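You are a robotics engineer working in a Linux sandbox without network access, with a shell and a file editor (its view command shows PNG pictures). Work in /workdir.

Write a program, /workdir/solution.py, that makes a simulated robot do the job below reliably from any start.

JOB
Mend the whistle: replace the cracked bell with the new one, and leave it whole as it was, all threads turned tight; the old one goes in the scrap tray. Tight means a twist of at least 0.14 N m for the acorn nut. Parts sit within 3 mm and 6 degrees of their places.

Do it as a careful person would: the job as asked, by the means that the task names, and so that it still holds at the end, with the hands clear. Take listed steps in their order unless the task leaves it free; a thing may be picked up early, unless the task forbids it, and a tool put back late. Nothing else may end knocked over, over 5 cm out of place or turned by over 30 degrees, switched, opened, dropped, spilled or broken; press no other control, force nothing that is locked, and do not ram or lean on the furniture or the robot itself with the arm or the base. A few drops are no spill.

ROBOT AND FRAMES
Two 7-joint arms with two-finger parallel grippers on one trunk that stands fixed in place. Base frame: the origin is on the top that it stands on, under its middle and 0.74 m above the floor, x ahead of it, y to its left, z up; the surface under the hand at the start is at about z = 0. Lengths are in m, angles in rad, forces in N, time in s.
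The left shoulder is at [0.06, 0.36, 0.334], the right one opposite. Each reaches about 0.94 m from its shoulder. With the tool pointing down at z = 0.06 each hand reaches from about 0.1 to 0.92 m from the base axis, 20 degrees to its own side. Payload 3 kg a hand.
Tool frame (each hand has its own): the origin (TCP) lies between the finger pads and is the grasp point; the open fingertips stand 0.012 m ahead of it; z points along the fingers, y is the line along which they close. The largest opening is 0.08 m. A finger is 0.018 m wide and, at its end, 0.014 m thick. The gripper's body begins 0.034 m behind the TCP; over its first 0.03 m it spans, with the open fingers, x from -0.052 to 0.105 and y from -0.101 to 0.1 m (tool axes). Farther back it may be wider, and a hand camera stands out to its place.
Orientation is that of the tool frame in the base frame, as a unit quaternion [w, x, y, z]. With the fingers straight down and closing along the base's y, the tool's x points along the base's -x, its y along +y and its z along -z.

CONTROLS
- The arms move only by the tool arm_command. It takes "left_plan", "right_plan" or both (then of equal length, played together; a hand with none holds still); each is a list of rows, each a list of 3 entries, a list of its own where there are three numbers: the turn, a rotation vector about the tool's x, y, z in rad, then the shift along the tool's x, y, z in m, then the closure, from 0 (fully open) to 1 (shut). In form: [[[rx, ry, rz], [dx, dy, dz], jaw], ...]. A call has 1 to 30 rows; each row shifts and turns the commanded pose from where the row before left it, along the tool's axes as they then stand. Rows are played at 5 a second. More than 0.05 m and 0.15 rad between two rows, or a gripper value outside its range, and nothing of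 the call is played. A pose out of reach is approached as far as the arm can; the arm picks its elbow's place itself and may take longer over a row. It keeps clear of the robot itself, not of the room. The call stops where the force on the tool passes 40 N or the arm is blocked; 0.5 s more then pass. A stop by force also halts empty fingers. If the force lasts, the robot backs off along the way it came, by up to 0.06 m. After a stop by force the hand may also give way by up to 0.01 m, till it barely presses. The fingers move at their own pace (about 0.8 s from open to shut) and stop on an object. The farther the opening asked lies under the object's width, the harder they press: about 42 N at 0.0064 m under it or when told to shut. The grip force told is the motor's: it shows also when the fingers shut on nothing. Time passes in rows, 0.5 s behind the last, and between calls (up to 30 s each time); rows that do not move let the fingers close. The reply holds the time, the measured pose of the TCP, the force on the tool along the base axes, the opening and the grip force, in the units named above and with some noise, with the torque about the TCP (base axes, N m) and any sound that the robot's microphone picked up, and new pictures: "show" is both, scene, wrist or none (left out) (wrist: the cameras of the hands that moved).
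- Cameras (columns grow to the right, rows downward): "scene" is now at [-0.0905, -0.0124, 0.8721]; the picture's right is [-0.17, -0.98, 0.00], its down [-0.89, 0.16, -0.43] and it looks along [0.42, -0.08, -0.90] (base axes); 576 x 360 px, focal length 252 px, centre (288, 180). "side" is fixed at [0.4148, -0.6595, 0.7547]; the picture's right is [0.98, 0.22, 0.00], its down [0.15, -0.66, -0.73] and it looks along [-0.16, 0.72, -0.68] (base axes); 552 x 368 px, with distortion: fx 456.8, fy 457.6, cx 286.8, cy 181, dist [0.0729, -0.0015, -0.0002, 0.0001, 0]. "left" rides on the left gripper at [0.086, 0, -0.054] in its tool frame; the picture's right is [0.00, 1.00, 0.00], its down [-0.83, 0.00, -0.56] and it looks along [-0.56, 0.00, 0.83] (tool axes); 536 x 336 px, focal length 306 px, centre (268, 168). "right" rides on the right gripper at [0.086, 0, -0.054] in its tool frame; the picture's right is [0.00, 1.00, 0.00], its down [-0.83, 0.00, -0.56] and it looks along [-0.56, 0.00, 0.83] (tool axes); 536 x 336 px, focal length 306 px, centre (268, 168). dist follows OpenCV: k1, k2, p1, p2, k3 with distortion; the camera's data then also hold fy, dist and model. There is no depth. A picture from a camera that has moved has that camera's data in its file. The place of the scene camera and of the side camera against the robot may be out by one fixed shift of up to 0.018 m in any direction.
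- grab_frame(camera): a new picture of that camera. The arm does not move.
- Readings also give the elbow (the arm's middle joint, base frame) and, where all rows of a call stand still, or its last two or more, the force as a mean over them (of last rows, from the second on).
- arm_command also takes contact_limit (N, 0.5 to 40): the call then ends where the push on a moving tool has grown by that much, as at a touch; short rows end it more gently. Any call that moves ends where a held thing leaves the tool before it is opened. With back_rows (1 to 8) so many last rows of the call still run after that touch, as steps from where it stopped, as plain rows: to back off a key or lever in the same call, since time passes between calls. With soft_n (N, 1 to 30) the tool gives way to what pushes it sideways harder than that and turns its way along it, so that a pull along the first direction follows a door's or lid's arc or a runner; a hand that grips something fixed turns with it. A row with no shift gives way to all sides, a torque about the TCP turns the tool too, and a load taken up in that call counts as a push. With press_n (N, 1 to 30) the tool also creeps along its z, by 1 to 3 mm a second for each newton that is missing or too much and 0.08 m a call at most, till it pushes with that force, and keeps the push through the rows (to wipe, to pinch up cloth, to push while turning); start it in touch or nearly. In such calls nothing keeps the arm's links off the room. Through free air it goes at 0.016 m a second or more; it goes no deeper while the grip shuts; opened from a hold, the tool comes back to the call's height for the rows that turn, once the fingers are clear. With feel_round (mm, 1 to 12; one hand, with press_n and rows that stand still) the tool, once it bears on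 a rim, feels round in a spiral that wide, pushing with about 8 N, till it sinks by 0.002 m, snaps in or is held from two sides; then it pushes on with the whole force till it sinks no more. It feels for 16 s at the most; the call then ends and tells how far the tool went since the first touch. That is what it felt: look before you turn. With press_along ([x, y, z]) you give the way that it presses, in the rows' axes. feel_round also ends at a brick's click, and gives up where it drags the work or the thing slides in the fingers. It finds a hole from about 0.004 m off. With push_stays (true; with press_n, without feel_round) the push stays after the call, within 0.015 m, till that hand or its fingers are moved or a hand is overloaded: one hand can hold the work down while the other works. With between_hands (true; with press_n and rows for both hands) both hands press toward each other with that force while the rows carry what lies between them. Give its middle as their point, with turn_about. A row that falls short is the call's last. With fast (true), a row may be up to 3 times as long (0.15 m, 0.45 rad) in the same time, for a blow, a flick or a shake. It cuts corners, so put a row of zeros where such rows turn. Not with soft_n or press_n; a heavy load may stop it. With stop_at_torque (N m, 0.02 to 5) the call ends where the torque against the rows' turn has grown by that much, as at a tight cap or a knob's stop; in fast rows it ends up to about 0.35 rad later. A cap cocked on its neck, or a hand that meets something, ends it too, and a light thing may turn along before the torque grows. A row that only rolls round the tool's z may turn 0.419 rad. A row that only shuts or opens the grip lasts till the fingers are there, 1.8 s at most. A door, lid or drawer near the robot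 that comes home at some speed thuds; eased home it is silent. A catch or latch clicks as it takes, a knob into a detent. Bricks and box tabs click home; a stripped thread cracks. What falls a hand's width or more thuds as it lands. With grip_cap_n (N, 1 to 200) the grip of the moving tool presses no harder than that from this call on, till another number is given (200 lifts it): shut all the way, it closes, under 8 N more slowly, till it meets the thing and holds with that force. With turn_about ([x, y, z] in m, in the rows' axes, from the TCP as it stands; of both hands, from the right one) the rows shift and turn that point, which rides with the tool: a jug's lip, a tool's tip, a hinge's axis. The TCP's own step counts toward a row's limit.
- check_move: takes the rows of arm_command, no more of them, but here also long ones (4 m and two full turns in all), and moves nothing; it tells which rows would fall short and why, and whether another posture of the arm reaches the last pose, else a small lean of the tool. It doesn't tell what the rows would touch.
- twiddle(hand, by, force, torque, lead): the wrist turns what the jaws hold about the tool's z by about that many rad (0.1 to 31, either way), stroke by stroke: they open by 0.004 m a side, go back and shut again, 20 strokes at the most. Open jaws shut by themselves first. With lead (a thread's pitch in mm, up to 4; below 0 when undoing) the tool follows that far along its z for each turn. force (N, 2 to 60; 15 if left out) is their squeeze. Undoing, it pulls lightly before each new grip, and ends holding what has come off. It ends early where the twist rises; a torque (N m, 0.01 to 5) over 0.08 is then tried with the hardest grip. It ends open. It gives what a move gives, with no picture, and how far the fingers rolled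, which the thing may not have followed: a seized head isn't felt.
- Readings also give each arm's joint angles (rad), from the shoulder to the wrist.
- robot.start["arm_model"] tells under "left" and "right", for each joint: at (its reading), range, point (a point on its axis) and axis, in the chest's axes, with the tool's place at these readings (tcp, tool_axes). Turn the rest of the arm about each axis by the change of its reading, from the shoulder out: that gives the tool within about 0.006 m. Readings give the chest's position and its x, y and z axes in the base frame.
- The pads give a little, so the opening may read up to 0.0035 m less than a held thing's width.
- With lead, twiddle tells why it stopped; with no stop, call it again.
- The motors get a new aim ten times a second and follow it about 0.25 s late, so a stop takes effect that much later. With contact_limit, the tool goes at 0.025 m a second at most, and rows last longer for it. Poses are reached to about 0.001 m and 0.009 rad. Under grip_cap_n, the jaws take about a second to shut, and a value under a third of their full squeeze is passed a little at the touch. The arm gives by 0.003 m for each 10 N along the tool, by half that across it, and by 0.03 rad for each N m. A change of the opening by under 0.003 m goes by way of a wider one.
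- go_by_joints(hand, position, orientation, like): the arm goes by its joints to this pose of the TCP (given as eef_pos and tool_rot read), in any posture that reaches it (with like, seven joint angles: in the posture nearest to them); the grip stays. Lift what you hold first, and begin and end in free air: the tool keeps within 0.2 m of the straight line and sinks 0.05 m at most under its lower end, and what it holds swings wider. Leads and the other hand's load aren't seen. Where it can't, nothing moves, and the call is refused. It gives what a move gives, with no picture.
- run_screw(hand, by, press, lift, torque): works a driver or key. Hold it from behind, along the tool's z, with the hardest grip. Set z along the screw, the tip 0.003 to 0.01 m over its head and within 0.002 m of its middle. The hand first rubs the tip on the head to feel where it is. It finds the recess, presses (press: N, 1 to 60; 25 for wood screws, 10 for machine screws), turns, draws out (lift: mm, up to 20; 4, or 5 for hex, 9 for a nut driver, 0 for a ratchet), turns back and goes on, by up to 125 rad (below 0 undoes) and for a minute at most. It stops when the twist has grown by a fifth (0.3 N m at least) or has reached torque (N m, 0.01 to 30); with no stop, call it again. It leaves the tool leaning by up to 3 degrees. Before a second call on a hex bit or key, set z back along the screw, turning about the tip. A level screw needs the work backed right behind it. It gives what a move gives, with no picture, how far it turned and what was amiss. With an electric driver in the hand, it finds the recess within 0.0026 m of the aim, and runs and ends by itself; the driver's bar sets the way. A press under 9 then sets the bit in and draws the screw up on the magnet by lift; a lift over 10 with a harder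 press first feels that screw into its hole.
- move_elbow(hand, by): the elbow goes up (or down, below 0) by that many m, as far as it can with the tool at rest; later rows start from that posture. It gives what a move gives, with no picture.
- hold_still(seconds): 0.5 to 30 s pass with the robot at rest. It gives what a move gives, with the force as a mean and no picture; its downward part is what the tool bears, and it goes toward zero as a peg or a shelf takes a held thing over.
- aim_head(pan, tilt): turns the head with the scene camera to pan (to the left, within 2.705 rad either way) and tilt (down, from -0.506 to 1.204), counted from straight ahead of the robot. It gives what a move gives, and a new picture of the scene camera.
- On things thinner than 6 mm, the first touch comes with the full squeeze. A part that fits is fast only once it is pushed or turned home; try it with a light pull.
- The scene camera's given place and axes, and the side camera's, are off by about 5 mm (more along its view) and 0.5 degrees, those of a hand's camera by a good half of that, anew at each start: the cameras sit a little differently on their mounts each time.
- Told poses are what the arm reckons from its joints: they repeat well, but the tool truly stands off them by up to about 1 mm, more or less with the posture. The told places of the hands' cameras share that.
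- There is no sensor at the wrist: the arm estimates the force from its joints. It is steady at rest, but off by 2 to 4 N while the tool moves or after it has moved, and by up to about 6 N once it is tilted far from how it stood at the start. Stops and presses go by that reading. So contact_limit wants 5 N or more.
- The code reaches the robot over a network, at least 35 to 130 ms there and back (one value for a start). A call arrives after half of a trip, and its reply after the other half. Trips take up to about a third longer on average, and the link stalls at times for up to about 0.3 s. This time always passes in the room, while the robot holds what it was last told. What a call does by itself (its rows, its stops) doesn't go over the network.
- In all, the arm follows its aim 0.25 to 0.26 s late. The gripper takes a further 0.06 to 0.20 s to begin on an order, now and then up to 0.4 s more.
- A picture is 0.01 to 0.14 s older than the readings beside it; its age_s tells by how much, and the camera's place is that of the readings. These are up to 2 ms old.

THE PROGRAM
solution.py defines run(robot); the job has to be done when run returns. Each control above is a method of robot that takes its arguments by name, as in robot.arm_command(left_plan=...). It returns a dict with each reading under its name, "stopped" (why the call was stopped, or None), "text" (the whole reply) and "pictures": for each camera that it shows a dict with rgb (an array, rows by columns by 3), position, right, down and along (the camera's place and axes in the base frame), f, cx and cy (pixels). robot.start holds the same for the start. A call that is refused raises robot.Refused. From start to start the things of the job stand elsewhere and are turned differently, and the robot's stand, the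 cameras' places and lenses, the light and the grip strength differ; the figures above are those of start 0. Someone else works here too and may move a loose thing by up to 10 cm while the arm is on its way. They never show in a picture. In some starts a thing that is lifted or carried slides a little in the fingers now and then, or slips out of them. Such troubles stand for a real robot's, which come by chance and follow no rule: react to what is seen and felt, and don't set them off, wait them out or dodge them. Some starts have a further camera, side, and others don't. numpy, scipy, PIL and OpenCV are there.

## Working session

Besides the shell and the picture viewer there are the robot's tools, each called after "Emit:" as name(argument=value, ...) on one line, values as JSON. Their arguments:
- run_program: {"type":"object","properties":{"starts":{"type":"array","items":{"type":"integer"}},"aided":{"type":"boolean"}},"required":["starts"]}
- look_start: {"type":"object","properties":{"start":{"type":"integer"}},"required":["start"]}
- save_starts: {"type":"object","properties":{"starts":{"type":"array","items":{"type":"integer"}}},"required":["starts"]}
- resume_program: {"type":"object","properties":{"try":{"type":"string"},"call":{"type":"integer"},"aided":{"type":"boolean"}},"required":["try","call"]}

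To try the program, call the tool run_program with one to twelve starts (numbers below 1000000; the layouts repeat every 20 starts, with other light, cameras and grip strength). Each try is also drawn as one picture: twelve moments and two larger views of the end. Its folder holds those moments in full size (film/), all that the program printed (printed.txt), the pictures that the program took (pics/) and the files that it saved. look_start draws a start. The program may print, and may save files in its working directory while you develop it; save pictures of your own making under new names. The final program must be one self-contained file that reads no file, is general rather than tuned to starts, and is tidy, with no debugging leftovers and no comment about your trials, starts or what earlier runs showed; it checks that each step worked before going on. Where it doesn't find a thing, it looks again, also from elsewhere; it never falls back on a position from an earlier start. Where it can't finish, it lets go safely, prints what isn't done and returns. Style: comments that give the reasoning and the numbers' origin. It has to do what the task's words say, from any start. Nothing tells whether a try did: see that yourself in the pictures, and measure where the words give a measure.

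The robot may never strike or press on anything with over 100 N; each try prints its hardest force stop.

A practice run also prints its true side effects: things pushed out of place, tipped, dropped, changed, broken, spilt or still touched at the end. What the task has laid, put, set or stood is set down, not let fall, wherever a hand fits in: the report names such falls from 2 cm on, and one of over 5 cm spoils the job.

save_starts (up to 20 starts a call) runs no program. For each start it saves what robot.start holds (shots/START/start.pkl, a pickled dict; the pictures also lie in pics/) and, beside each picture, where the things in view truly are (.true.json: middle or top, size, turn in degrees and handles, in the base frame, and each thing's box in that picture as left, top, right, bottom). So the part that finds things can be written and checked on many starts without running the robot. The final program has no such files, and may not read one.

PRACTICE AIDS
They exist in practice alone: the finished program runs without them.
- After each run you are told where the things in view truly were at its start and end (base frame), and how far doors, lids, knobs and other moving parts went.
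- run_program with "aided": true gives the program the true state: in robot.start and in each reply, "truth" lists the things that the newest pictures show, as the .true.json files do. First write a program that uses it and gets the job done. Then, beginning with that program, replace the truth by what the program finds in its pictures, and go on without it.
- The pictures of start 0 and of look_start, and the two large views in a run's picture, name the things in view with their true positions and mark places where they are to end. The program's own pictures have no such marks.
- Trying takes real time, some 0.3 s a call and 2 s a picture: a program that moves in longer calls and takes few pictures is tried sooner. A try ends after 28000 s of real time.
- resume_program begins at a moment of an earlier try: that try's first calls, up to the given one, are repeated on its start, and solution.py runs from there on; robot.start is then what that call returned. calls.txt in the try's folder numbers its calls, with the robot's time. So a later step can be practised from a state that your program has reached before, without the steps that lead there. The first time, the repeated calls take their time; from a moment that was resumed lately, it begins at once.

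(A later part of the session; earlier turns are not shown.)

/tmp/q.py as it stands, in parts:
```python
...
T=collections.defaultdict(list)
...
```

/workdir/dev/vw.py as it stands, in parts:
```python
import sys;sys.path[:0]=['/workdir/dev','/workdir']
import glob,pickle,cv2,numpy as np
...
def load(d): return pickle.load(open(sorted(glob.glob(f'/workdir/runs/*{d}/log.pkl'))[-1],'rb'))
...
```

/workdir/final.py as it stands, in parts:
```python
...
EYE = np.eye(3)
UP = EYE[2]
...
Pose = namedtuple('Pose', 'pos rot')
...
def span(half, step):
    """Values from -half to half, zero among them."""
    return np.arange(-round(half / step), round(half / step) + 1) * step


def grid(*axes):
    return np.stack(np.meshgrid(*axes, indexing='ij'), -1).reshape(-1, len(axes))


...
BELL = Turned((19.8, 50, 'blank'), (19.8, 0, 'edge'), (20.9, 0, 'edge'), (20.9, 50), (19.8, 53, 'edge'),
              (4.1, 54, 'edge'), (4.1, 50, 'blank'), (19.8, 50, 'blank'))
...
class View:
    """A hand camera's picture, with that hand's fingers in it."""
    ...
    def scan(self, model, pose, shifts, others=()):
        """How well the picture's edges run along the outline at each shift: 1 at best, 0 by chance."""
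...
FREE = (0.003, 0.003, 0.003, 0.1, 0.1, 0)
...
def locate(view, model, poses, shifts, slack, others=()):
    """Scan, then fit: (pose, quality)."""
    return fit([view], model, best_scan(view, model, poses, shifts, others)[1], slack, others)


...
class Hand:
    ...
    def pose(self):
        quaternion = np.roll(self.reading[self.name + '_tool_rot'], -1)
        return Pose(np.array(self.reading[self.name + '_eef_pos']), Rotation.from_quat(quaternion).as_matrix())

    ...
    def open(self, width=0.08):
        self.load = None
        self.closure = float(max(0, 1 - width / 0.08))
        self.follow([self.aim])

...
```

Emit:
run_program(starts=[1032,1033,1034,1035,1036,1037,1038,1039,1040,1041,1042,1043], aided=false)

```text
start 1032: the program ran to its end; ended at 864 s after 680 calls; force stops 0; side effects: none; picture: runs/082_start1032/film.png
truly, at the start (base frame, m): new bell middle [0.341, 0.152, 0.036], turned 153.0 degrees; lock collar middle [0.26, 0.02, 0.147], turned -90.0 degrees; acorn nut middle [0.26, 0.02, 0.167], turned -90.0 degrees; cracked bell middle [0.26, 0.02, 0.116], turned -90.0 degrees; scrap tray top [0.25, -0.13, 0.013], turned 90.0 degrees; leaflet middle [0.511, -0.028, 0.133], turned -89.0 degrees; scrap tray middle [0.25, -0.13, 0.023], turned -90.0 degrees; whistle body middle [0.26, 0.019, 0.085], turned -90.0 degrees; whistle board middle [0.25, 0.02, 0.005], turned -90.0 degrees
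truly, at the end (base frame, m): new bell middle [0.259, 0.019, 0.116], turned 126.0 degrees; lock collar middle [0.259, 0.019, 0.147], turned -109.0 degrees; acorn nut middle [0.259, 0.019, 0.167], turned 23.0 degrees; cracked bell middle [0.251, -0.13, 0.04], turned -69.0 degrees; scrap tray top [0.25, -0.13, 0.013], turned 90.0 degrees
The whistle is mended.

start 1033: the program ran to its end; ended at 985 s after 721 calls; force stops 0; side effects: none; picture: runs/082_start1033/film.png
truly, at the start (base frame, m): new bell middle [0.268, 0.256, 0.036], turned 159.0 degrees; lock collar middle [0.21, 0.07, 0.147], turned -90.0 degrees; acorn nut middle [0.21, 0.07, 0.167], turned -90.0 degrees; cracked bell middle [0.21, 0.07, 0.116], turned -90.0 degrees; scrap tray top [0.2, -0.08, 0.013], turned 90.0 degrees; leaflet middle [0.43, 0.178, 0.133], turned -93.0 degrees
truly, at the end (base frame, m): new bell middle [0.208, 0.07, 0.116], turned 128.0 degrees; lock collar middle [0.208, 0.07, 0.147], turned -133.0 degrees; acorn nut middle [0.209, 0.07, 0.167], turned -18.0 degrees; cracked bell middle [0.2, -0.079, 0.04], turned -68.0 degrees; scrap tray top [0.2, -0.08, 0.013], turned 90.0 degrees
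Trouble: the lock collar is not where it was.
The whistle is mended.

start 1034: the program ran to its end; ended at 1489 s after 959 calls; force stops 0; side effects: none; picture: runs/082_start1034/film.png
truly, at the start (base frame, m): new bell middle [0.224, 0.23, 0.036], turned 146.0 degrees; lock collar middle [0.26, 0.07, 0.147], turned -90.0 degrees; acorn nut middle [0.26, 0.07, 0.167], turned -90.0 degrees; cracked bell middle [0.26, 0.07, 0.116], turned -90.0 degrees; scrap tray top [0.25, -0.08, 0.013], turned 90.0 degrees; leaflet middle [0.481, 0.079, 0.133], turned -93.0 degrees
truly, at the end (base frame, m): new bell middle [0.26, 0.07, 0.116], turned 26.0 degrees; lock collar middle [0.261, 0.07, 0.147], turned -37.0 degrees; acorn nut middle [0.26, 0.07, 0.167], turned -51.0 degrees; cracked bell middle [0.25, -0.078, 0.04], turned -165.0 degrees; scrap tray top [0.25, -0.08, 0.013], turned 90.0 degrees
Trouble: the cracked bell is not where it was put.
Trouble: the cracked bell slipped out of the fingers.
Trouble: the new bell slipped out of the fingers.
Trouble: the new bell slipped out of the fingers.
The whistle is mended.

start 1035: the program ran to its end; ended at 1211 s after 828 calls; force stops 0; side effects: none; picture: runs/082_start1035/film.png
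truly, at the start (base frame, m): new bell middle [0.303, 0.24, 0.036], turned 79.0 degrees; lock collar middle [0.26, 0.07, 0.147], turned -90.0 degrees; acorn nut middle [0.26, 0.07, 0.167], turned -90.0 degrees; cracked bell middle [0.26, 0.07, 0.116], turned -90.0 degrees; scrap tray top [0.25, -0.08, 0.013], turned 90.0 degrees; leaflet middle [0.517, -0.037, 0.133], turned -91.0 degrees
truly, at the end (base frame, m): new bell middle [0.258, 0.075, 0.116], turned 46.0 degrees; lock collar middle [0.258, 0.075, 0.147], turned -89.0 degrees; acorn nut middle [0.258, 0.075, 0.167], turned 22.0 degrees; cracked bell middle [0.249, -0.082, 0.04], turned -67.0 degrees; scrap tray top [0.25, -0.08, 0.013], turned 90.0 degrees
Trouble: the acorn nut slipped out of the fingers.
Trouble: the left hand stopped 94 mm short of its aim.
The whistle is mended.

start 1036: the program ran to its end; ended at 850 s after 671 calls; force stops 0; side effects: none; picture: runs/082_start1036/film.png
truly, at the start (base frame, m): new bell middle [0.224, 0.187, 0.036], turned -13.0 degrees; lock collar middle [0.26, 0.07, 0.147], turned -90.0 degrees; acorn nut middle [0.26, 0.07, 0.167], turned -90.0 degrees; cracked bell middle [0.26, 0.07, 0.116], turned -90.0 degrees; scrap tray top [0.25, -0.08, 0.013], turned 90.0 degrees; leaflet middle [0.517, 0.062, 0.133], turned -88.0 degrees; whistle body middle [0.26, 0.069, 0.085], turned -90.0 degrees; scrap tray middle [0.25, -0.08, 0.023], turned -90.0 degrees; whistle board middle [0.25, 0.07, 0.005], turned -90.0 degrees
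truly, at the end (base frame, m): new bell middle [0.258, 0.07, 0.116], turned -63.0 degrees; lock collar middle [0.258, 0.069, 0.147], turned -93.0 degrees; acorn nut middle [0.258, 0.069, 0.167], turned -169.0 degrees; cracked bell middle [0.25, -0.079, 0.04], turned -67.0 degrees; scrap tray top [0.25, -0.08, 0.013], turned 90.0 degrees
The whistle is mended.

start 1037: the program ran to its end; ended at 1009 s after 765 calls; force stops 0; side effects: none; picture: runs/082_start1037/film.png
truly, at the start (base frame, m): new bell middle [0.233, 0.224, 0.036], turned 81.0 degrees; lock collar middle [0.21, 0.07, 0.147], turned -90.0 degrees; acorn nut middle [0.21, 0.07, 0.167], turned -90.0 degrees; cracked bell middle [0.21, 0.07, 0.116], turned -90.0 degrees; scrap tray top [0.2, -0.08, 0.013], turned 90.0 degrees; leaflet middle [0.465, 0.143, 0.133], turned -92.0 degrees; whistle body middle [0.21, 0.069, 0.085], turned -90.0 degrees; scrap tray middle [0.2, -0.08, 0.023], turned -90.0 degrees
truly, at the end (base frame, m): new bell middle [0.209, 0.07, 0.116], turned 54.0 degrees; lock collar middle [0.209, 0.07, 0.147], turned -96.0 degrees; acorn nut middle [0.209, 0.07, 0.167], turned 111.0 degrees; cracked bell middle [0.202, -0.082, 0.04], turned -67.0 degrees; scrap tray top [0.2, -0.08, 0.013], turned 90.0 degrees; leaflet middle [0.465, 0.143, 0.133], turned -92.0 degrees
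Trouble: the acorn nut slipped out of the fingers.
The whistle is mended.

start 1038: the program ran to its end; ended at 979 s after 696 calls; force stops 0; side effects: none; picture: runs/082_start1038/film.png
truly, at the start (base frame, m): new bell middle [0.316, 0.064, 0.036], turned -131.0 degrees; lock collar middle [0.31, -0.03, 0.147], turned -90.0 degrees; acorn nut middle [0.31, -0.03, 0.167], turned -90.0 degrees; cracked bell middle [0.31, -0.03, 0.116], turned -90.0 degrees; scrap tray top [0.3, -0.18, 0.013], turned 90.0 degrees; leaflet middle [0.544, 0.067, 0.133], turned -96.0 degrees; scrap tray middle [0.3, -0.18, 0.023], turned -90.0 degrees; whistle body middle [0.31, -0.031, 0.085], turned -90.0 degrees; whistle board middle [0.3, -0.03, 0.005], turned -90.0 degrees
truly, at the end (base frame, m): new bell middle [0.309, -0.03, 0.116], turned -167.0 degrees; lock collar middle [0.309, -0.03, 0.147], turned -68.0 degrees; acorn nut middle [0.309, -0.03, 0.167], turned 19.0 degrees; cracked bell middle [0.299, -0.178, 0.04], turned -113.0 degrees; scrap tray top [0.3, -0.18, 0.013], turned 90.0 degrees
Trouble: the lock collar slipped out of the fingers.
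The whistle is mended.

start 1039: the program ran to its end; ended at 893 s after 676 calls; force stops 0; side effects: none; picture: runs/082_start1039/film.png
truly, at the start (base frame, m): new bell middle [0.273, 0.172, 0.036], turned -57.0 degrees; lock collar middle [0.36, 0.07, 0.147], turned -90.0 degrees; acorn nut middle [0.36, 0.07, 0.167], turned -90.0 degrees; cracked bell middle [0.36, 0.07, 0.116], turned -90.0 degrees; scrap tray top [0.35, -0.08, 0.013], turned 90.0 degrees; leaflet middle [0.573, -0.005, 0.133], turned -88.0 degrees; whistle body middle [0.36, 0.069, 0.085], turned -90.0 degrees
truly, at the end (base frame, m): new bell middle [0.36, 0.069, 0.116], turned -82.0 degrees; acorn nut middle [0.36, 0.069, 0.167], turned 6.0 degrees; cracked bell middle [0.348, -0.077, 0.04], turned -66.0 degrees; scrap tray top [0.35, -0.08, 0.013], turned 90.0 degrees
The whistle is mended.

start 1040: the program ran to its end; ended at 878 s after 666 calls; force stops 0; side effects: none; picture: runs/082_start1040/film.png
truly, at the start (base frame, m): new bell middle [0.321, 0.167, 0.036], turned 61.0 degrees; lock collar middle [0.36, 0.02, 0.147], turned -90.0 degrees; acorn nut middle [0.36, 0.02, 0.167], turned -90.0 degrees; cracked bell middle [0.36, 0.02, 0.116], turned -90.0 degrees; scrap tray top [0.35, -0.13, 0.013], turned 90.0 degrees; leaflet middle [0.584, -0.082, 0.133], turned -88.0 degrees; whistle body middle [0.36, 0.019, 0.085], turned -90.0 degrees; scrap tray middle [0.35, -0.13, 0.023], turned -90.0 degrees; whistle board middle [0.35, 0.02, 0.005], turned -90.0 degrees
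truly, at the end (base frame, m): new bell middle [0.36, 0.02, 0.116], turned 35.0 degrees; lock collar middle [0.36, 0.02, 0.147], turned -93.0 degrees; acorn nut middle [0.36, 0.019, 0.167], turned 23.0 degrees; cracked bell middle [0.35, -0.13, 0.04], turned -67.0 degrees; scrap tray top [0.35, -0.13, 0.013], turned 90.0 degrees
The whistle is mended.

start 1041: the program ran to its end; ended at 923 s after 681 calls; force stops 0; side effects: none; picture: runs/082_start1041/film.png
truly, at the start (base frame, m): new bell middle [0.323, 0.314, 0.036], turned 28.0 degrees; lock collar middle [0.36, 0.12, 0.147], turned -90.0 degrees; acorn nut middle [0.36, 0.12, 0.167], turned -90.0 degrees; cracked bell middle [0.36, 0.12, 0.116], turned -90.0 degrees; scrap tray top [0.35, -0.03, 0.013], turned 90.0 degrees; leaflet middle [0.587, 0.097, 0.133], turned -94.0 degrees; whistle body middle [0.36, 0.119, 0.085], turned -90.0 degrees; scrap tray middle [0.35, -0.03, 0.023], turned -90.0 degrees; whistle board middle [0.35, 0.12, 0.005], turned -90.0 degrees
truly, at the end (base frame, m): new bell middle [0.36, 0.12, 0.116], turned -29.0 degrees; lock collar middle [0.36, 0.12, 0.147], turned 174.0 degrees; acorn nut middle [0.359, 0.12, 0.167], turned 5.0 degrees; cracked bell middle [0.348, -0.029, 0.04], turned -67.0 degrees; scrap tray top [0.35, -0.03, 0.013], turned 90.0 degrees
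Trouble: the new bell slipped out of the fingers.
The whistle is mended.

start 1042: the program ran to its end; ended at 948 s after 693 calls; force stops 0; side effects: none; picture: runs/082_start1042/film.png
truly, at the start (base frame, m): new bell middle [0.376, 0.206, 0.036], turned -106.0 degrees; lock collar middle [0.31, 0.07, 0.147], turned -90.0 degrees; acorn nut middle [0.31, 0.07, 0.167], turned -90.0 degrees; cracked bell middle [0.31, 0.07, 0.116], turned -90.0 degrees; scrap tray top [0.3, -0.08, 0.013], turned 90.0 degrees; leaflet middle [0.547, 0.078, 0.133], turned -82.0 degrees; scrap tray middle [0.3, -0.08, 0.023], turned -90.0 degrees; whistle body middle [0.31, 0.069, 0.085], turned -90.0 degrees
truly, at the end (base frame, m): new bell middle [0.308, 0.069, 0.116], turned -132.0 degrees; lock collar middle [0.308, 0.069, 0.147], turned -157.0 degrees; acorn nut middle [0.308, 0.069, 0.167], turned 94.0 degrees; cracked bell middle [0.3, -0.081, 0.04], turned -67.0 degrees; scrap tray top [0.3, -0.08, 0.013], turned 90.0 degrees
Trouble: the acorn nut slipped out of the fingers.
The whistle is mended.

start 1043: the program ran to its end; ended at 1030 s after 748 calls; force stops 0; side effects: none; picture: runs/082_start1043/film.png
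truly, at the start (base frame, m): new bell middle [0.184, 0.168, 0.036], turned 73.0 degrees; lock collar middle [0.26, 0.07, 0.147], turned -90.0 degrees; acorn nut middle [0.26, 0.07, 0.167], turned -90.0 degrees; cracked bell middle [0.26, 0.07, 0.116], turned -90.0 degrees; scrap tray top [0.25, -0.08, 0.013], turned 90.0 degrees; leaflet middle [0.477, 0.027, 0.133], turned -93.0 degrees; scrap tray middle [0.25, -0.08, 0.023], turned -90.0 degrees
truly, at the end (base frame, m): new bell middle [0.259, 0.071, 0.116], turned 59.0 degrees; lock collar middle [0.259, 0.071, 0.147], turned 46.0 degrees; acorn nut middle [0.259, 0.071, 0.167], turned 21.0 degrees; cracked bell middle [0.253, -0.084, 0.04], turned -65.0 degrees; scrap tray top [0.25, -0.079, 0.013], turned 90.0 degrees
Trouble: the lock collar is not where it was.
Trouble: the lock collar slipped out of the fingers.
The whistle is mended.
```

```bash
cd /workdir; python3 - <<'EOF'
import glob,cv2,numpy as np
ims=[]
for r in ('082_start1039','082_start1034','082_start1035'):
    f=sorted(glob.glob(f'runs/{r}/pics/*.png'),key=lambda p:int(p.split('/')[-1].split('_')[0]))
    print(r,len(f),f[-3:])
    row=[cv2.imread(p) for p in f[-3:]]
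    for im,p in zip(row,f[-3:]): cv2.putText(im,r[4:]+' '+p.split('/')[-1],(3,12),0,.45,(0,0,255),1)
    ims.append(np.hstack(row))
cv2.imwrite('/tmp/a.png',np.vstack(ims))
EOF
```

```text
082_start1039 99 ['runs/082_start1039/pics/711_right.png', 'runs/082_start1039/pics/720_right.png', 'runs/082_start1039/pics/724_right.png']
082_start1034 135 ['runs/082_start1034/pics/1004_left.png', 'runs/082_start1034/pics/1013_left.png', 'runs/082_start1034/pics/1017_left.png']
082_start1035 119 ['runs/082_start1035/pics/870_left.png', 'runs/082_start1035/pics/879_left.png', 'runs/082_start1035/pics/883_left.png']
```

View /tmp/a.png

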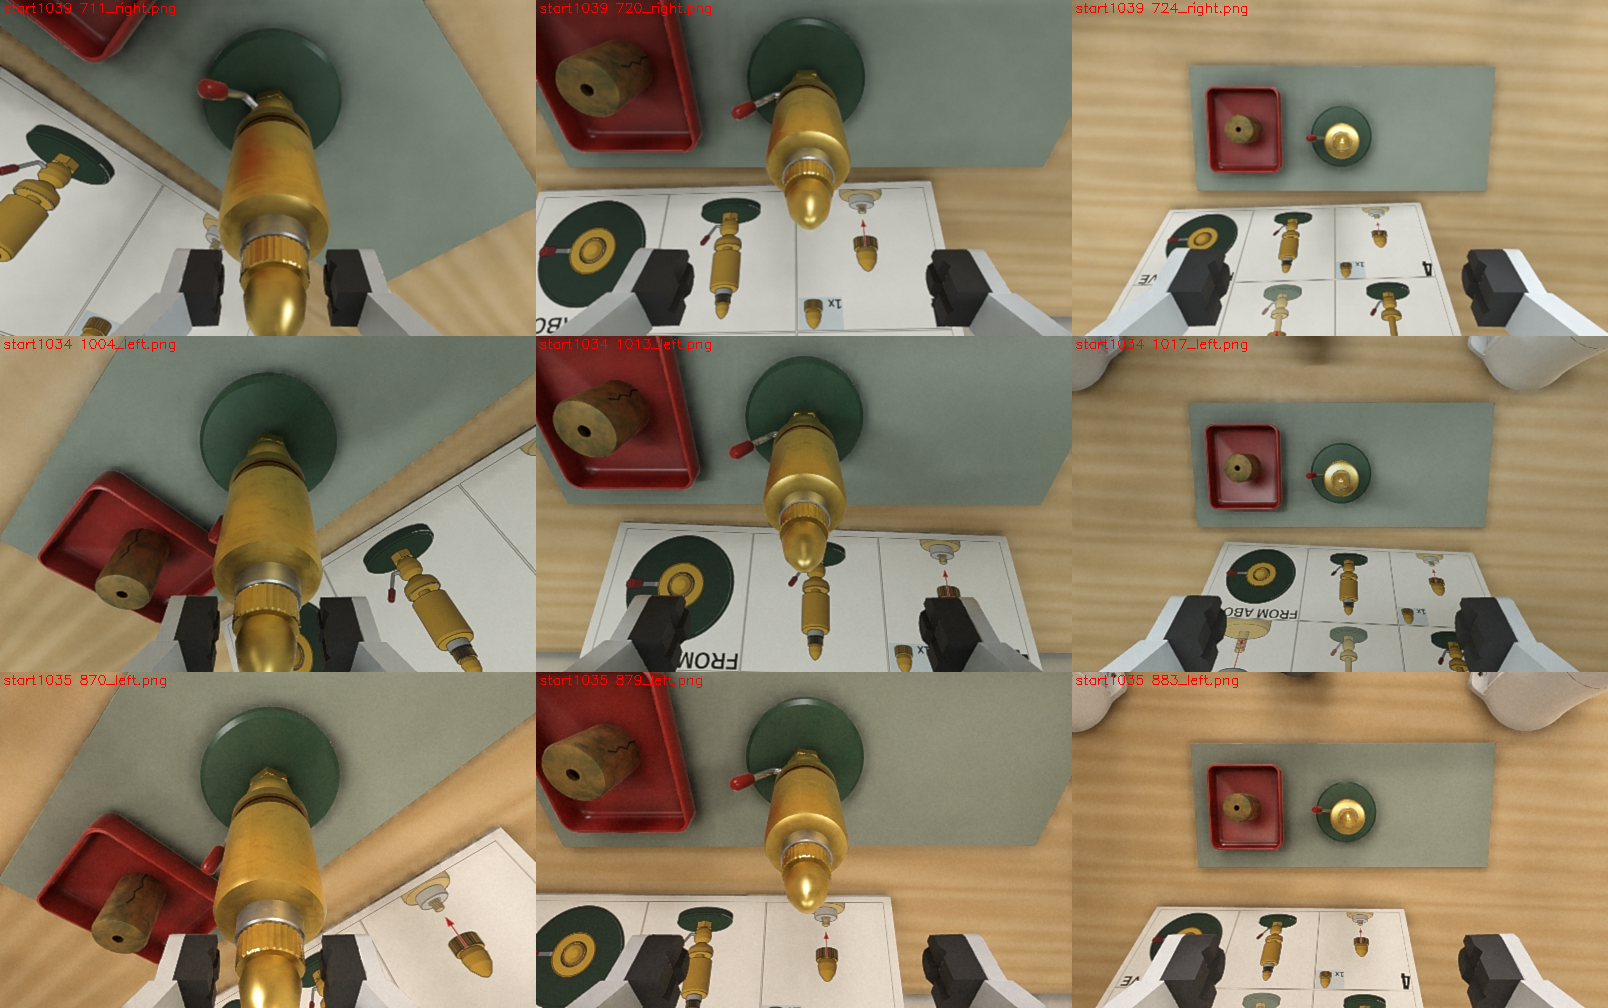

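View /workdir/runs/082_start1039/film.png

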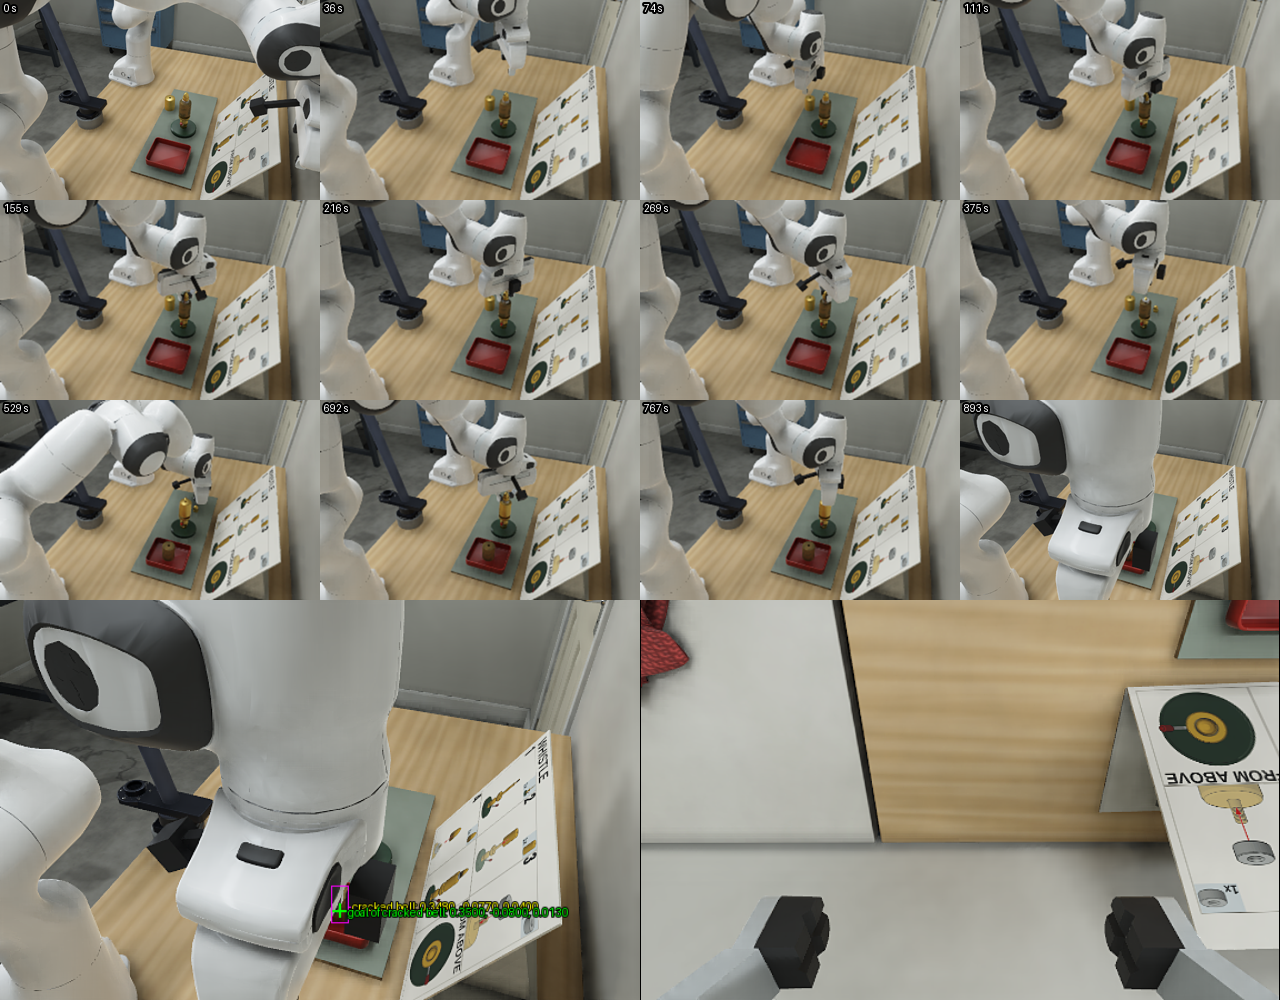

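```bash
cd /workdir; python3 - <<'EOF'
import glob,cv2,numpy as np
r='082_start1034'
f=sorted(glob.glob(f'runs/{r}/pics/*.png'),key=lambda p:int(p.split('/')[-1].split('_')[0]))
f=[p for p in f if int(p.split('/')[-1].split('_')[0])>0]
sel=f[44:74]
ims=[]
for p in sel:
    im=cv2.resize(cv2.imread(p),None,fx=.6,fy=.6,interpolation=cv2.INTER_AREA);cv2.putText(im,p.split('/')[-1],(3,12),0,.45,(0,0,255),1);ims.append(im)
cv2.imwrite('/tmp/a.png',np.vstack([np.hstack(ims[i:i+5]) for i in range(0,30,5)]))
EOF
```

```text
(no output)
```

View /tmp/a.png

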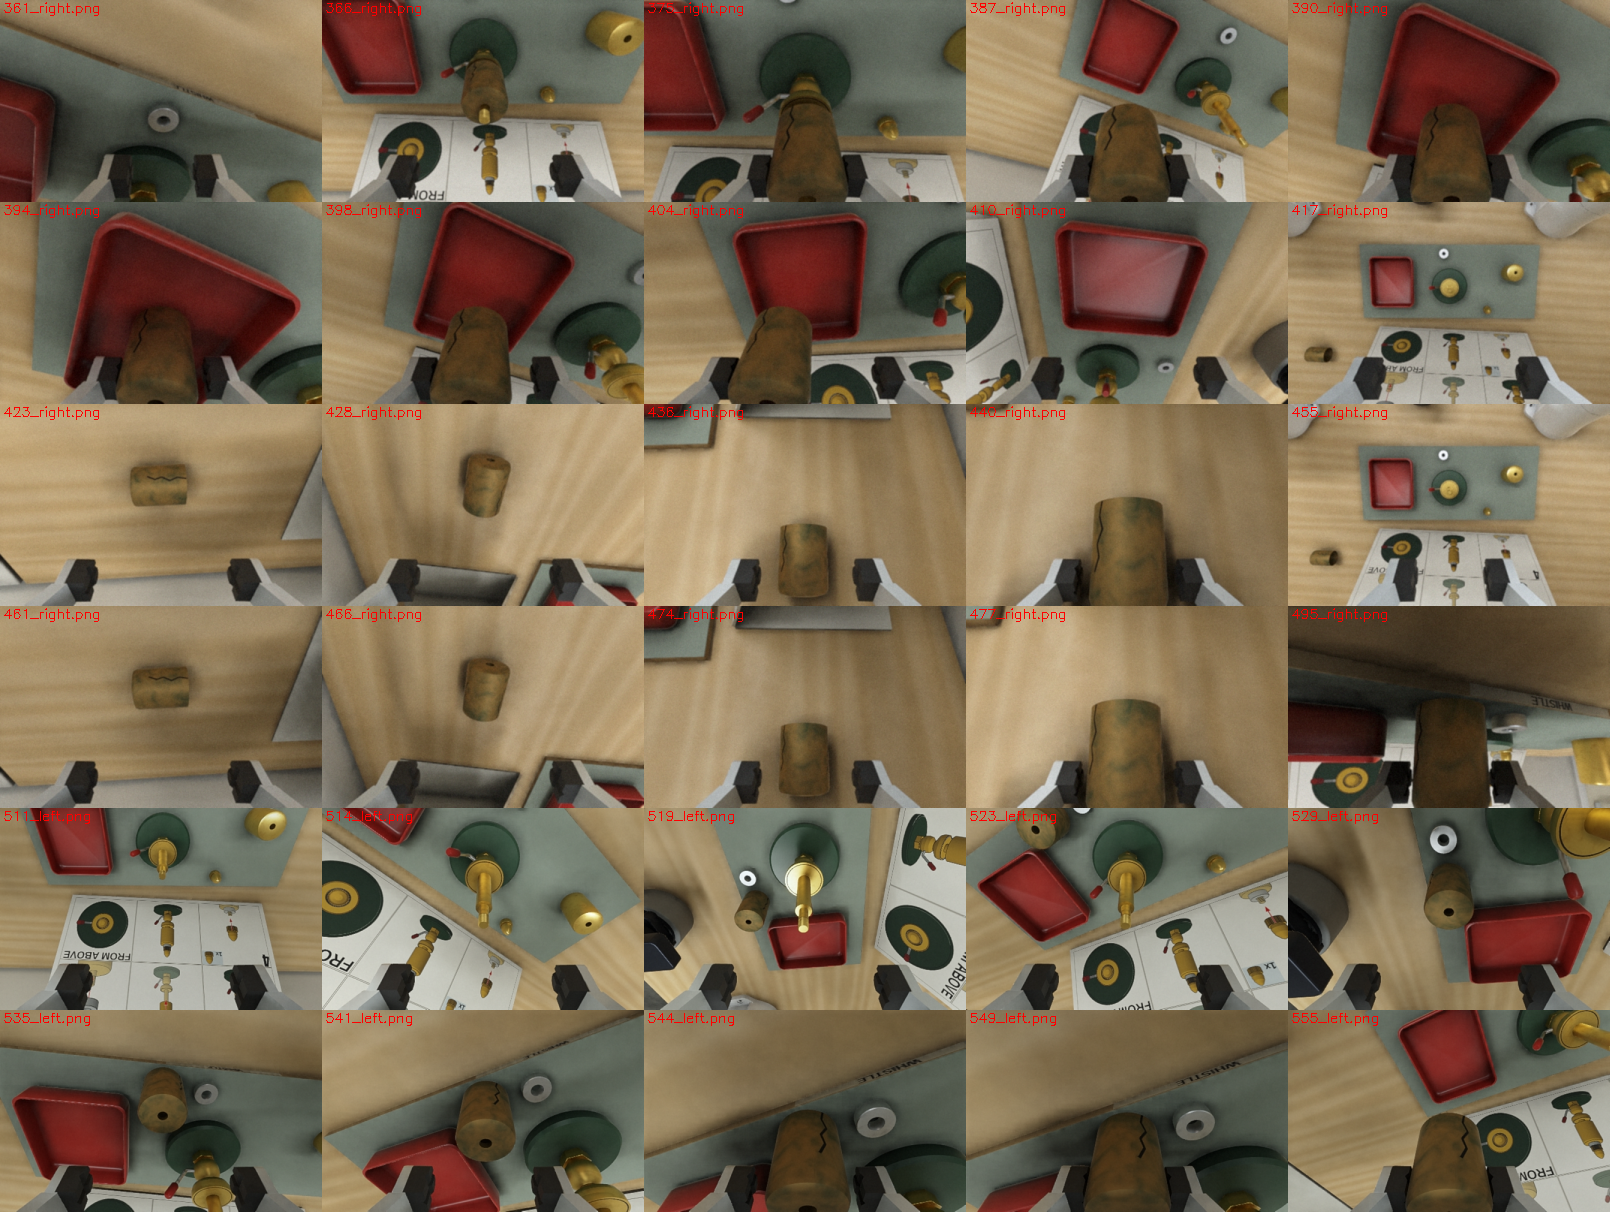

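```bash
cd /workdir; python3 - <<'EOF'
import cv2,numpy as np,json
ims=[]
for k in (390,394,398,404):
    p=f'runs/082_start1034/pics/{k}_right.png'
    im=cv2.resize(cv2.imread(p)[140:336,140:400],None,fx=3,fy=3,interpolation=cv2.INTER_CUBIC);cv2.putText(im,str(k),(3,12),0,.45,(0,255,255),1);ims.append(im)
    print(k,json.load(open(p.replace('.png','.json'))))
cv2.imwrite('/tmp/a.png',np.vstack([np.hstack(ims[:2]),np.hstack(ims[2:])]))
EOF
sed -n 362,392p runs/082_start1034/calls.txt; grep -h -A1 "has_followed" runs/07[469]*/dbg.txt runs/081*/dbg.txt runs/06[0-4]*/dbg.txt 2>/dev/null | grep -c "fit"; grep -B3 -A8 -- "-> True" runs/0[678]*/dbg.txt | grep -A9 "fit.*has_followed" | grep -B1 -A7 -- "-> True" | cut -c1-170 | head -90
```

```text
390 {'position': [0.1721, -0.1127, 0.1391], 'right': [-0.3949, 0.9187, -0.0025], 'down': [0.7583, 0.3276, 0.5637], 'along': [0.5188, 0.2206, -0.8259], 'f': 306.4, 'cx': 268.0, 'cy': 168.0, 'age_s': 0.041}
394 {'position': [0.172, -0.1126, 0.1094], 'right': [-0.3951, 0.9186, -0.0047], 'down': [0.7577, 0.3287, 0.5637], 'along': [0.5194, 0.2192, -0.826], 'f': 306.4, 'cx': 268.0, 'cy': 168.0, 'age_s': 0.026}
398 {'position': [0.172, -0.1128, 0.171], 'right': [-0.3946, 0.9188, -0.0042], 'down': [0.7581, 0.3281, 0.5637], 'along': [0.5193, 0.2192, -0.826], 'f': 306.4, 'cx': 268.0, 'cy': 168.0, 'age_s': 0.05}
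404 {'position': [0.1641, -0.0705, 0.1841], 'right': [0.0984, 0.9952, 0.0031], 'down': [0.8254, -0.0834, 0.5583], 'along': [0.5559, -0.0523, -0.8297], 'f': 306.4, 'cx': 268.0, 'cy': 168.0, 'age_s': 0.052}
362 453.9 s arm_command
363 454.7 s arm_command
364 455.1 s check_move
365 456.5 s arm_command
366 459.7 s arm_command
367 464.8 s arm_command
368 465.6 s arm_command
369 467.9 s arm_command
370 471.4 s hold_still
371 474.4 s arm_command
372 474.4 s check_move
373 475.5 s arm_command
374 478.7 s arm_command
375 479.4 s arm_command
376 495.6 s arm_command
377 495.8 s check_move
378 499.4 s arm_command
379 506.4 s arm_command
380 507.1 s arm_command
381 507.4 s check_move
382 508.8 s arm_command
383 511.9 s arm_command
384 517.1 s arm_command
385 517.8 s arm_command
386 524.4 s check_move
387 526.0 s arm_command
388 528.1 s arm_command
389 531.1 s arm_command
390 534.4 s arm_command
391 545.1 s arm_command
392 545.9 s arm_command
261
runs/060_start187/dbg.txt-729    fit #86 has_followed bell q 0.66 [250.6 -82.5  39.9] err [ 0.6  0.5 -0.1] tilt 0/0
runs/060_start187/dbg.txt:729   -> True [0.2, 1.8, 1.0]
runs/060_start187/dbg.txt-732 has_followed cracked bell right
runs/060_start187/dbg.txt-733    fit #87 has_followed bell q 0.64 [250.5 -82.   40. ] err [ 0.5 -0.  -0. ] tilt 0/0
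runs/060_start187/dbg.txt-733   -> False [-2.3, 1.4, 0.3]
runs/060_start187/dbg.txt-738    fit #88 set_down cracked bell q 0.81 [250.6 -82.2  40. ] err [ 0.6 -0.2  0. ] tilt 0/0
runs/060_start187/dbg.txt-738 put_on acorn nut right
runs/060_start187/dbg.txt-748    posture right [-2.4  1.1  1.9  1.8 -1.   1.7  0.5] [ 0.8 -0.1 -1.8  1.8 -0.1  1.3 -0. ] None
runs/060_start187/dbg.txt-748    posture left [ 0.7 -0.1 -1.8  1.9 -0.1  1.3 -0. ] [-1.1  0.  -0.   1.9  0.   1.2 -0.1] None
--
runs/060_start189/dbg.txt-535    fit #56 has_followed bell q 0.76 [ 299.1 -225.8   40.3] err [0.1 0.2 0.3] tilt 0/0
runs/060_start189/dbg.txt:535   -> True [-1.2, -2.3, -0.3]
runs/060_start189/dbg.txt-537 has_followed cracked bell right
runs/060_start189/dbg.txt-538    fit #57 has_followed bell q 0.75 [ 299.  -225.7   40.4] err [0.  0.3 0.4] tilt 1/0
runs/060_start189/dbg.txt-538   -> False [-2.0, -2.4, 1.2]
runs/060_start189/dbg.txt-543    fit #58 set_down cracked bell q 0.87 [ 299.1 -225.8   40. ] err [0.1 0.2 0. ] tilt 0/0
runs/060_start189/dbg.txt-543 put_on new bell right
runs/060_start189/dbg.txt-543 pick_loose new bell right
runs/060_start189/dbg.txt-543   plan pick_loose cost 0.0 [216.9 -16.7  52. ] yaw 23 lean 0  0
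--
runs/061_start192/dbg.txt-460    fit #49 has_followed bell q 0.68 [ 246.4 -125.7   41. ] err [-0.6 -0.7  1. ] tilt 1/0
runs/061_start192/dbg.txt:460   -> True [2.0, -1.2, -0.5]
runs/061_start192/dbg.txt-463 has_followed cracked bell right
runs/061_start192/dbg.txt-464    fit #50 has_followed bell q 0.67 [ 246.8 -125.5   41.2] err [-0.2 -0.5  1.2] tilt 1/0
runs/061_start192/dbg.txt-464   -> False [0.7, 0.4, -0.3]
runs/061_start192/dbg.txt-468    fit #51 set_down cracked bell q 0.80 [ 247.3 -125.3   40. ] err [ 0.3 -0.3 -0. ] tilt 0/0
runs/061_start192/dbg.txt-468 put_on new bell right
runs/061_start192/dbg.txt-468 pick_loose new bell right
runs/061_start192/dbg.txt-468   plan pick_loose cost 0.0 [340.7 152.2  52. ] yaw 23 lean 0  0
--
runs/061_start199/dbg.txt-594    fit #63 has_followed bell q 0.72 [351.  -81.8  40.1] err [0.  0.2 0.1] tilt 0/0
runs/061_start199/dbg.txt:594   -> True [0.1, 0.6, -1.2]
runs/061_start199/dbg.txt-596 has_followed cracked bell right
runs/061_start199/dbg.txt-597    fit #64 has_followed bell q 0.72 [350.6 -81.7  40. ] err [ 0.6 -0.7  0. ] tilt 0/0
runs/061_start199/dbg.txt-597   -> False [-0.2, 0.3, -1.8]
runs/061_start199/dbg.txt-602    fit #65 set_down cracked bell q 0.83 [351.  -81.5  40. ] err [ 1.  -0.5  0. ] tilt 0/0
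runs/061_start199/dbg.txt-602 put_on new bell right
runs/061_start199/dbg.txt-602 pick_loose new bell right
runs/061_start199/dbg.txt-602   plan pick_loose cost 0.5 [273.5 172.1  52. ] yaw 23 lean 0  0
--
runs/074_start157/dbg.txt-437    fit #49 has_followed bell q 0.64 [200.  -81.8  41.2] err [-1.  -0.8  1.2] tilt 1/0
runs/074_start157/dbg.txt:437   -> True [-1.0, 0.0, 0.8]
runs/074_start157/dbg.txt-440 has_followed cracked bell right
runs/074_start157/dbg.txt-440    fit #50 has_followed bell q 0.63 [199.8 -81.6  41.3] err [-1.2 -0.6  1.3] tilt 1/0
runs/074_start157/dbg.txt-440   -> False [-0.2, -1.2, 0.5]
runs/074_start157/dbg.txt-445    fit #51 set_down cracked bell q 0.77 [200.8 -81.7  40. ] err [-0.2 -0.7 -0. ] tilt 0/0
runs/074_start157/dbg.txt-445 put_on new bell right
runs/074_start157/dbg.txt-445 pick_loose new bell right
runs/074_start157/dbg.txt-445   plan pick_loose cost 1.8 [232.4 223.7  52. ] yaw 23 lean 0  0
--
runs/074_start174/dbg.txt-420    fit #49 has_followed bell q 0.58 [249.2 -75.8  40.9] err [0.2 0.2 0.9] tilt 1/0
runs/074_start174/dbg.txt:420   -> True [-2.1, -0.1, 1.9]
runs/074_start174/dbg.txt-422 has_followed cracked bell right
runs/074_start174/dbg.txt-423    fit #50 has_followed bell q 0.58 [249.2 -76.1  41.4] err [-0.8 -0.1  1.4] tilt 1/0
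runs/074_start174/dbg.txt-423   -> False [1.9, 0.8, -2.7]
runs/074_start174/dbg.txt-427    fit #51 set_down cracked bell q 0.78 [249.9 -75.8  40. ] err [-0.1  0.2  0. ] tilt 0/0
runs/074_start174/dbg.txt-427 put_on new bell right
runs/074_start174/dbg.txt-427 pick_loose new bell right
runs/074_start174/dbg.txt-427   plan pick_loose cost 2.0 [224.4 230.1  52. ] yaw 23 lean 0  0
--
runs/074_start185/dbg.txt-474    fit #50 has_followed bell q 0.67 [ 350.1 -132.7   40.6] err [-0.9  0.3  0.6] tilt 0/0
runs/074_start185/dbg.txt:474   -> True [-2.0, -0.4, 0.5]
runs/074_start185/dbg.txt-476 has_followed cracked bell right
runs/074_start185/dbg.txt-477    fit #51 has_followed bell q 0.67 [ 350.  -132.5   40.4] err [-1.  -0.5  0.4] tilt 0/0
runs/074_start185/dbg.txt-477   -> False [0.6, -1.0, -0.2]
runs/074_start185/dbg.txt-483    fit #52 set_down cracked bell q 0.81 [ 350.6 -132.4   40. ] err [-0.4 -0.4  0. ] tilt 0/0
runs/074_start185/dbg.txt-483 put_on new bell right
runs/074_start185/dbg.txt-483 pick_loose new bell right
runs/074_start185/dbg.txt-483   plan pick_loose cost 0.0 [348.6 240.   52. ] yaw 23 lean 0  0
--
runs/076_start214/dbg.txt-441    fit #49 has_followed bell q 0.60 [249.2 -74.7  40.3] err [0.2 0.3 0.3] tilt 1/0
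runs/076_start214/dbg.txt:441   -> True [-3.1, 0.3, -0.1]
runs/076_start214/dbg.txt-444 has_followed cracked bell right
runs/076_start214/dbg.txt-444    fit #50 has_followed bell q 0.59 [249.4 -74.9  40.4] err [-0.6  0.1  0.4] tilt 1/0
runs/076_start214/dbg.txt-444   -> False [0.4, 0.6, 0.0]
runs/076_start214/dbg.txt-450    fit #51 set_down cracked bell q 0.80 [249.6 -74.7  40. ] err [-0.4  0.3 -0. ] tilt 0/0
runs/076_start214/dbg.txt-450 put_on new bell right
runs/076_start214/dbg.txt-450 pick_loose new bell right
runs/076_start214/dbg.txt-450   plan pick_loose cost 2.0 [223.7 230.5  52. ] yaw 23 lean 0  0
--
runs/076_start217/dbg.txt-430    fit #49 has_followed bell q 0.70 [201.  -80.7  40.5] err [-0.   0.3  0.5] tilt 0/0
runs/076_start217/dbg.txt:430   -> True [0.7, 2.3, -0.8]
runs/076_start217/dbg.txt-433 has_followed cracked bell right
runs/076_start217/dbg.txt-434    fit #50 has_followed bell q 0.70 [200.8 -80.9  40.3] err [-0.2  0.1  0.3] tilt 0/0
runs/076_start217/dbg.txt-434   -> False [0.2, 1.7, 0.8]
runs/076_start217/dbg.txt-438    fit #51 set_down cracked bell q 0.80 [201.  -80.3  40. ] err [ 0.   0.7 -0. ] tilt 0/0
runs/076_start217/dbg.txt-438 put_on new bell right
runs/076_start217/dbg.txt-438 pick_loose new bell right
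runs/076_start217/dbg.txt-438   plan pick_loose cost 1.8 [232.6 224.9  52. ] yaw 23 lean 0  0
--
```

View /tmp/a.png

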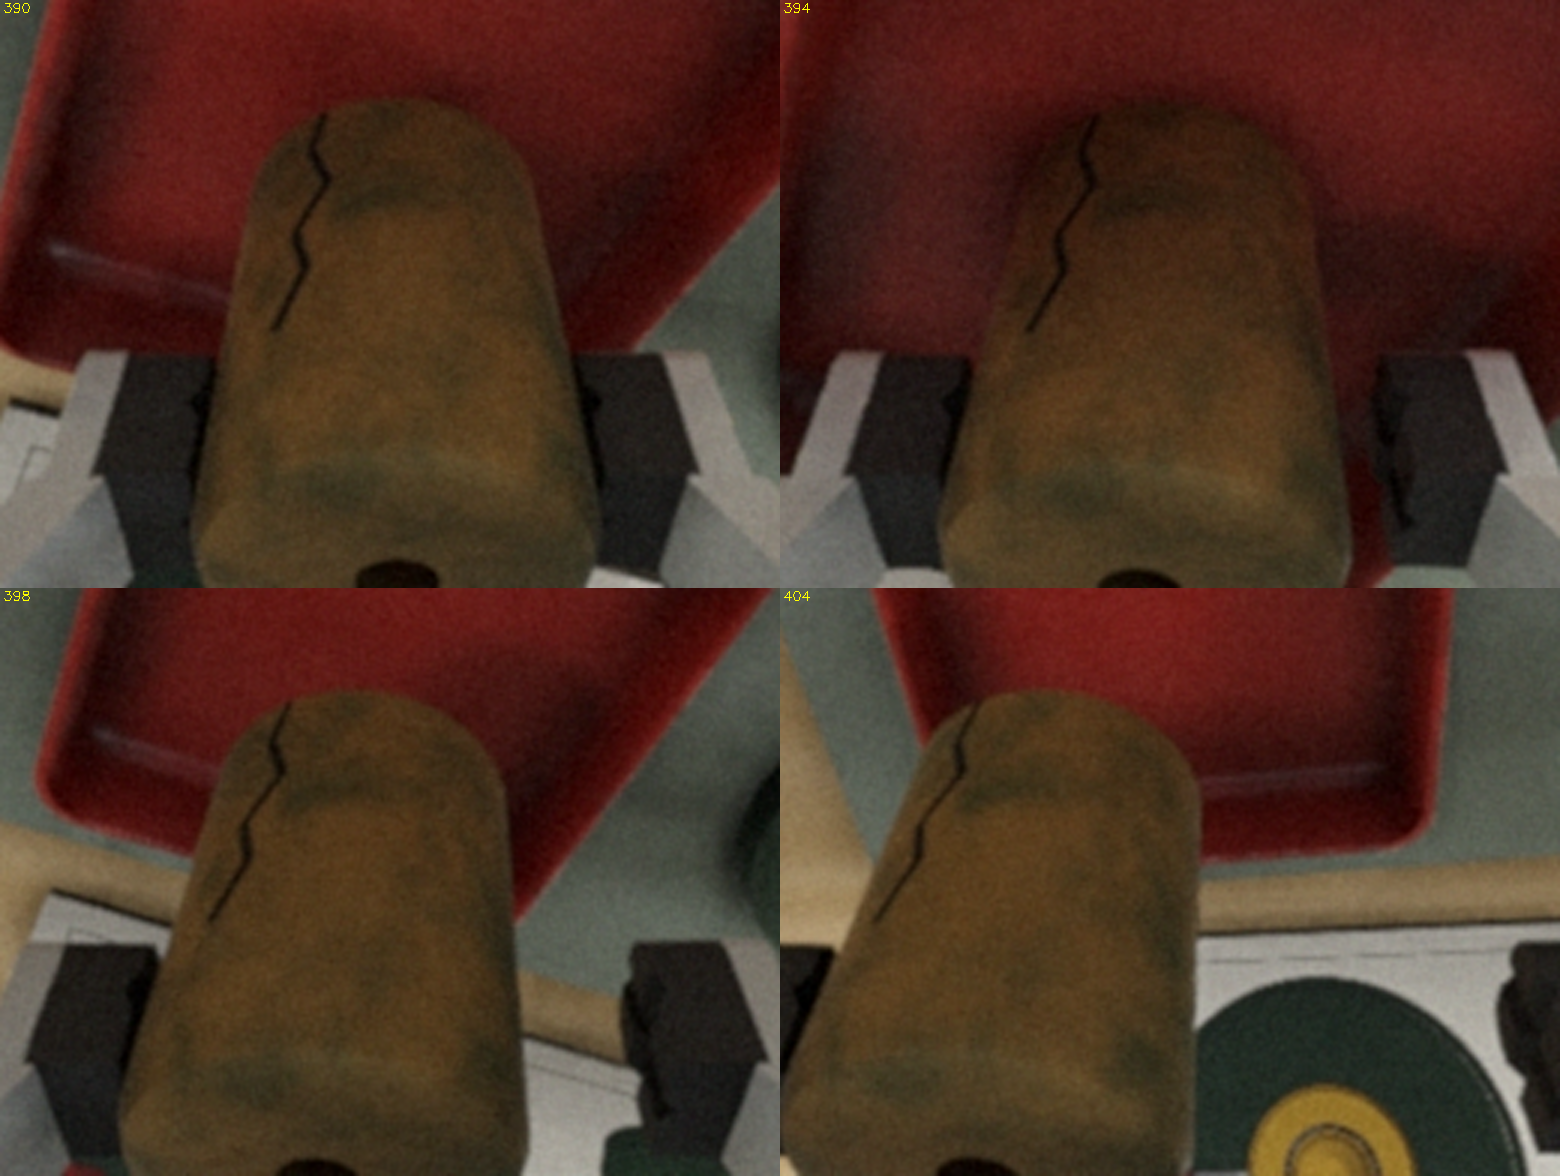

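```bash
cd /workdir; cat > dev/cling.py <<'EOF'
import sys;sys.path[:0]=['/workdir/dev']
from vw import *
import json
def pic(k,w):
    p=f'/workdir/runs/082_start1034/pics/{k}_right';d=json.load(open(p+'.json'));d['rgb']=cv2.imread(p+'.png')[...,::-1].copy()
    C=np.array([d[k] for k in('right','down','along')]).T;T=np.array([[0,1,0],[-.83,0,-.56],[-.56,0,.83]]).T
    R=Rotation.from_matrix(C@np.linalg.inv(T)).as_matrix();pos=np.array(d['position'])-R@[.086,0,-.054]
    return View(d,Pose(pos,R),w,np.zeros(6))
m=[(BELL,0.)]
a=pic(390,.0418);pose,q=locate(a,m,[Pose(a.tool.pos-UP*.043,EYE)],grid(span(.003,.0005),span(.003,.0005),span(.003,.001)),FREE)
print('held',q,(pose.pos-a.tool.pos)*1e3)
b=pic(394,.0478);start=Pose(b.tool.pos+b.tool.rot@a.tool.rot.T@(pose.pos-a.tool.pos),b.tool.rot@a.tool.rot.T@pose.rot)
def test(v,m,start):
    s=v.tool.rot[:,1];sh=np.outer(span(.0045,.0003),s)
    p,q=locate(v,m,[start],sh,FREE);sc=v.scan(m,start,sh)
    return q,(p.pos-start.pos)@s*1e3,(p.pos+p.rot[:,2]*m[0][0].height*.8-start.pos-start.rot[:,2]*m[0][0].height*.8)@s*1e3,span(.0045,.0003)[sc.argmax()]*1e3,sc.max(),sc[len(sc)//2]
print('released: q %.2f foot %.1f top %.1f scan at %.1f best %.2f unmoved %.2f'%test(b,m,start))
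EOF
python3 dev/cling.py
grep -H -A1 "fit.*has_followed" runs/0[5678]*/dbg.txt | grep -v "^--" | paste - - | sed -E 's/.*has_followed ([a-z ]+) q ([0-9.]+).*-> (True|False).*/\1|\2|\3/' | python3 -c "
import sys,collections,numpy as np
D=collections.defaultdict(list)
for l in sys.stdin:
    p=l.strip().split('|')
    if len(p)==3: D[p[0],p[2]].append(float(p[1]))
for k,v in sorted(D.items()): print(k,len(v),np.round(np.quantile(v,[0,.02,.1,.5,1]),2),'under .5:',sum(x<=.5 for x in v))"
```

```text
held 0.7079814685454507 [  4.96   3.4  -47.25]
released: q 0.58 foot -0.9 top -3.0 scan at -2.4 best 0.42 unmoved 0.19
('acorn nut', 'False') 88 [0.26 0.35 0.71 0.82 0.89] under .5: 7
('bell', 'False') 160 [0.1  0.58 0.65 0.74 0.87] under .5: 2
('bell', 'True') 25 [0.58 0.59 0.61 0.68 0.76] under .5: 0
('lock collar', 'False') 153 [0.09 0.45 0.69 0.74 0.84] under .5: 4
```

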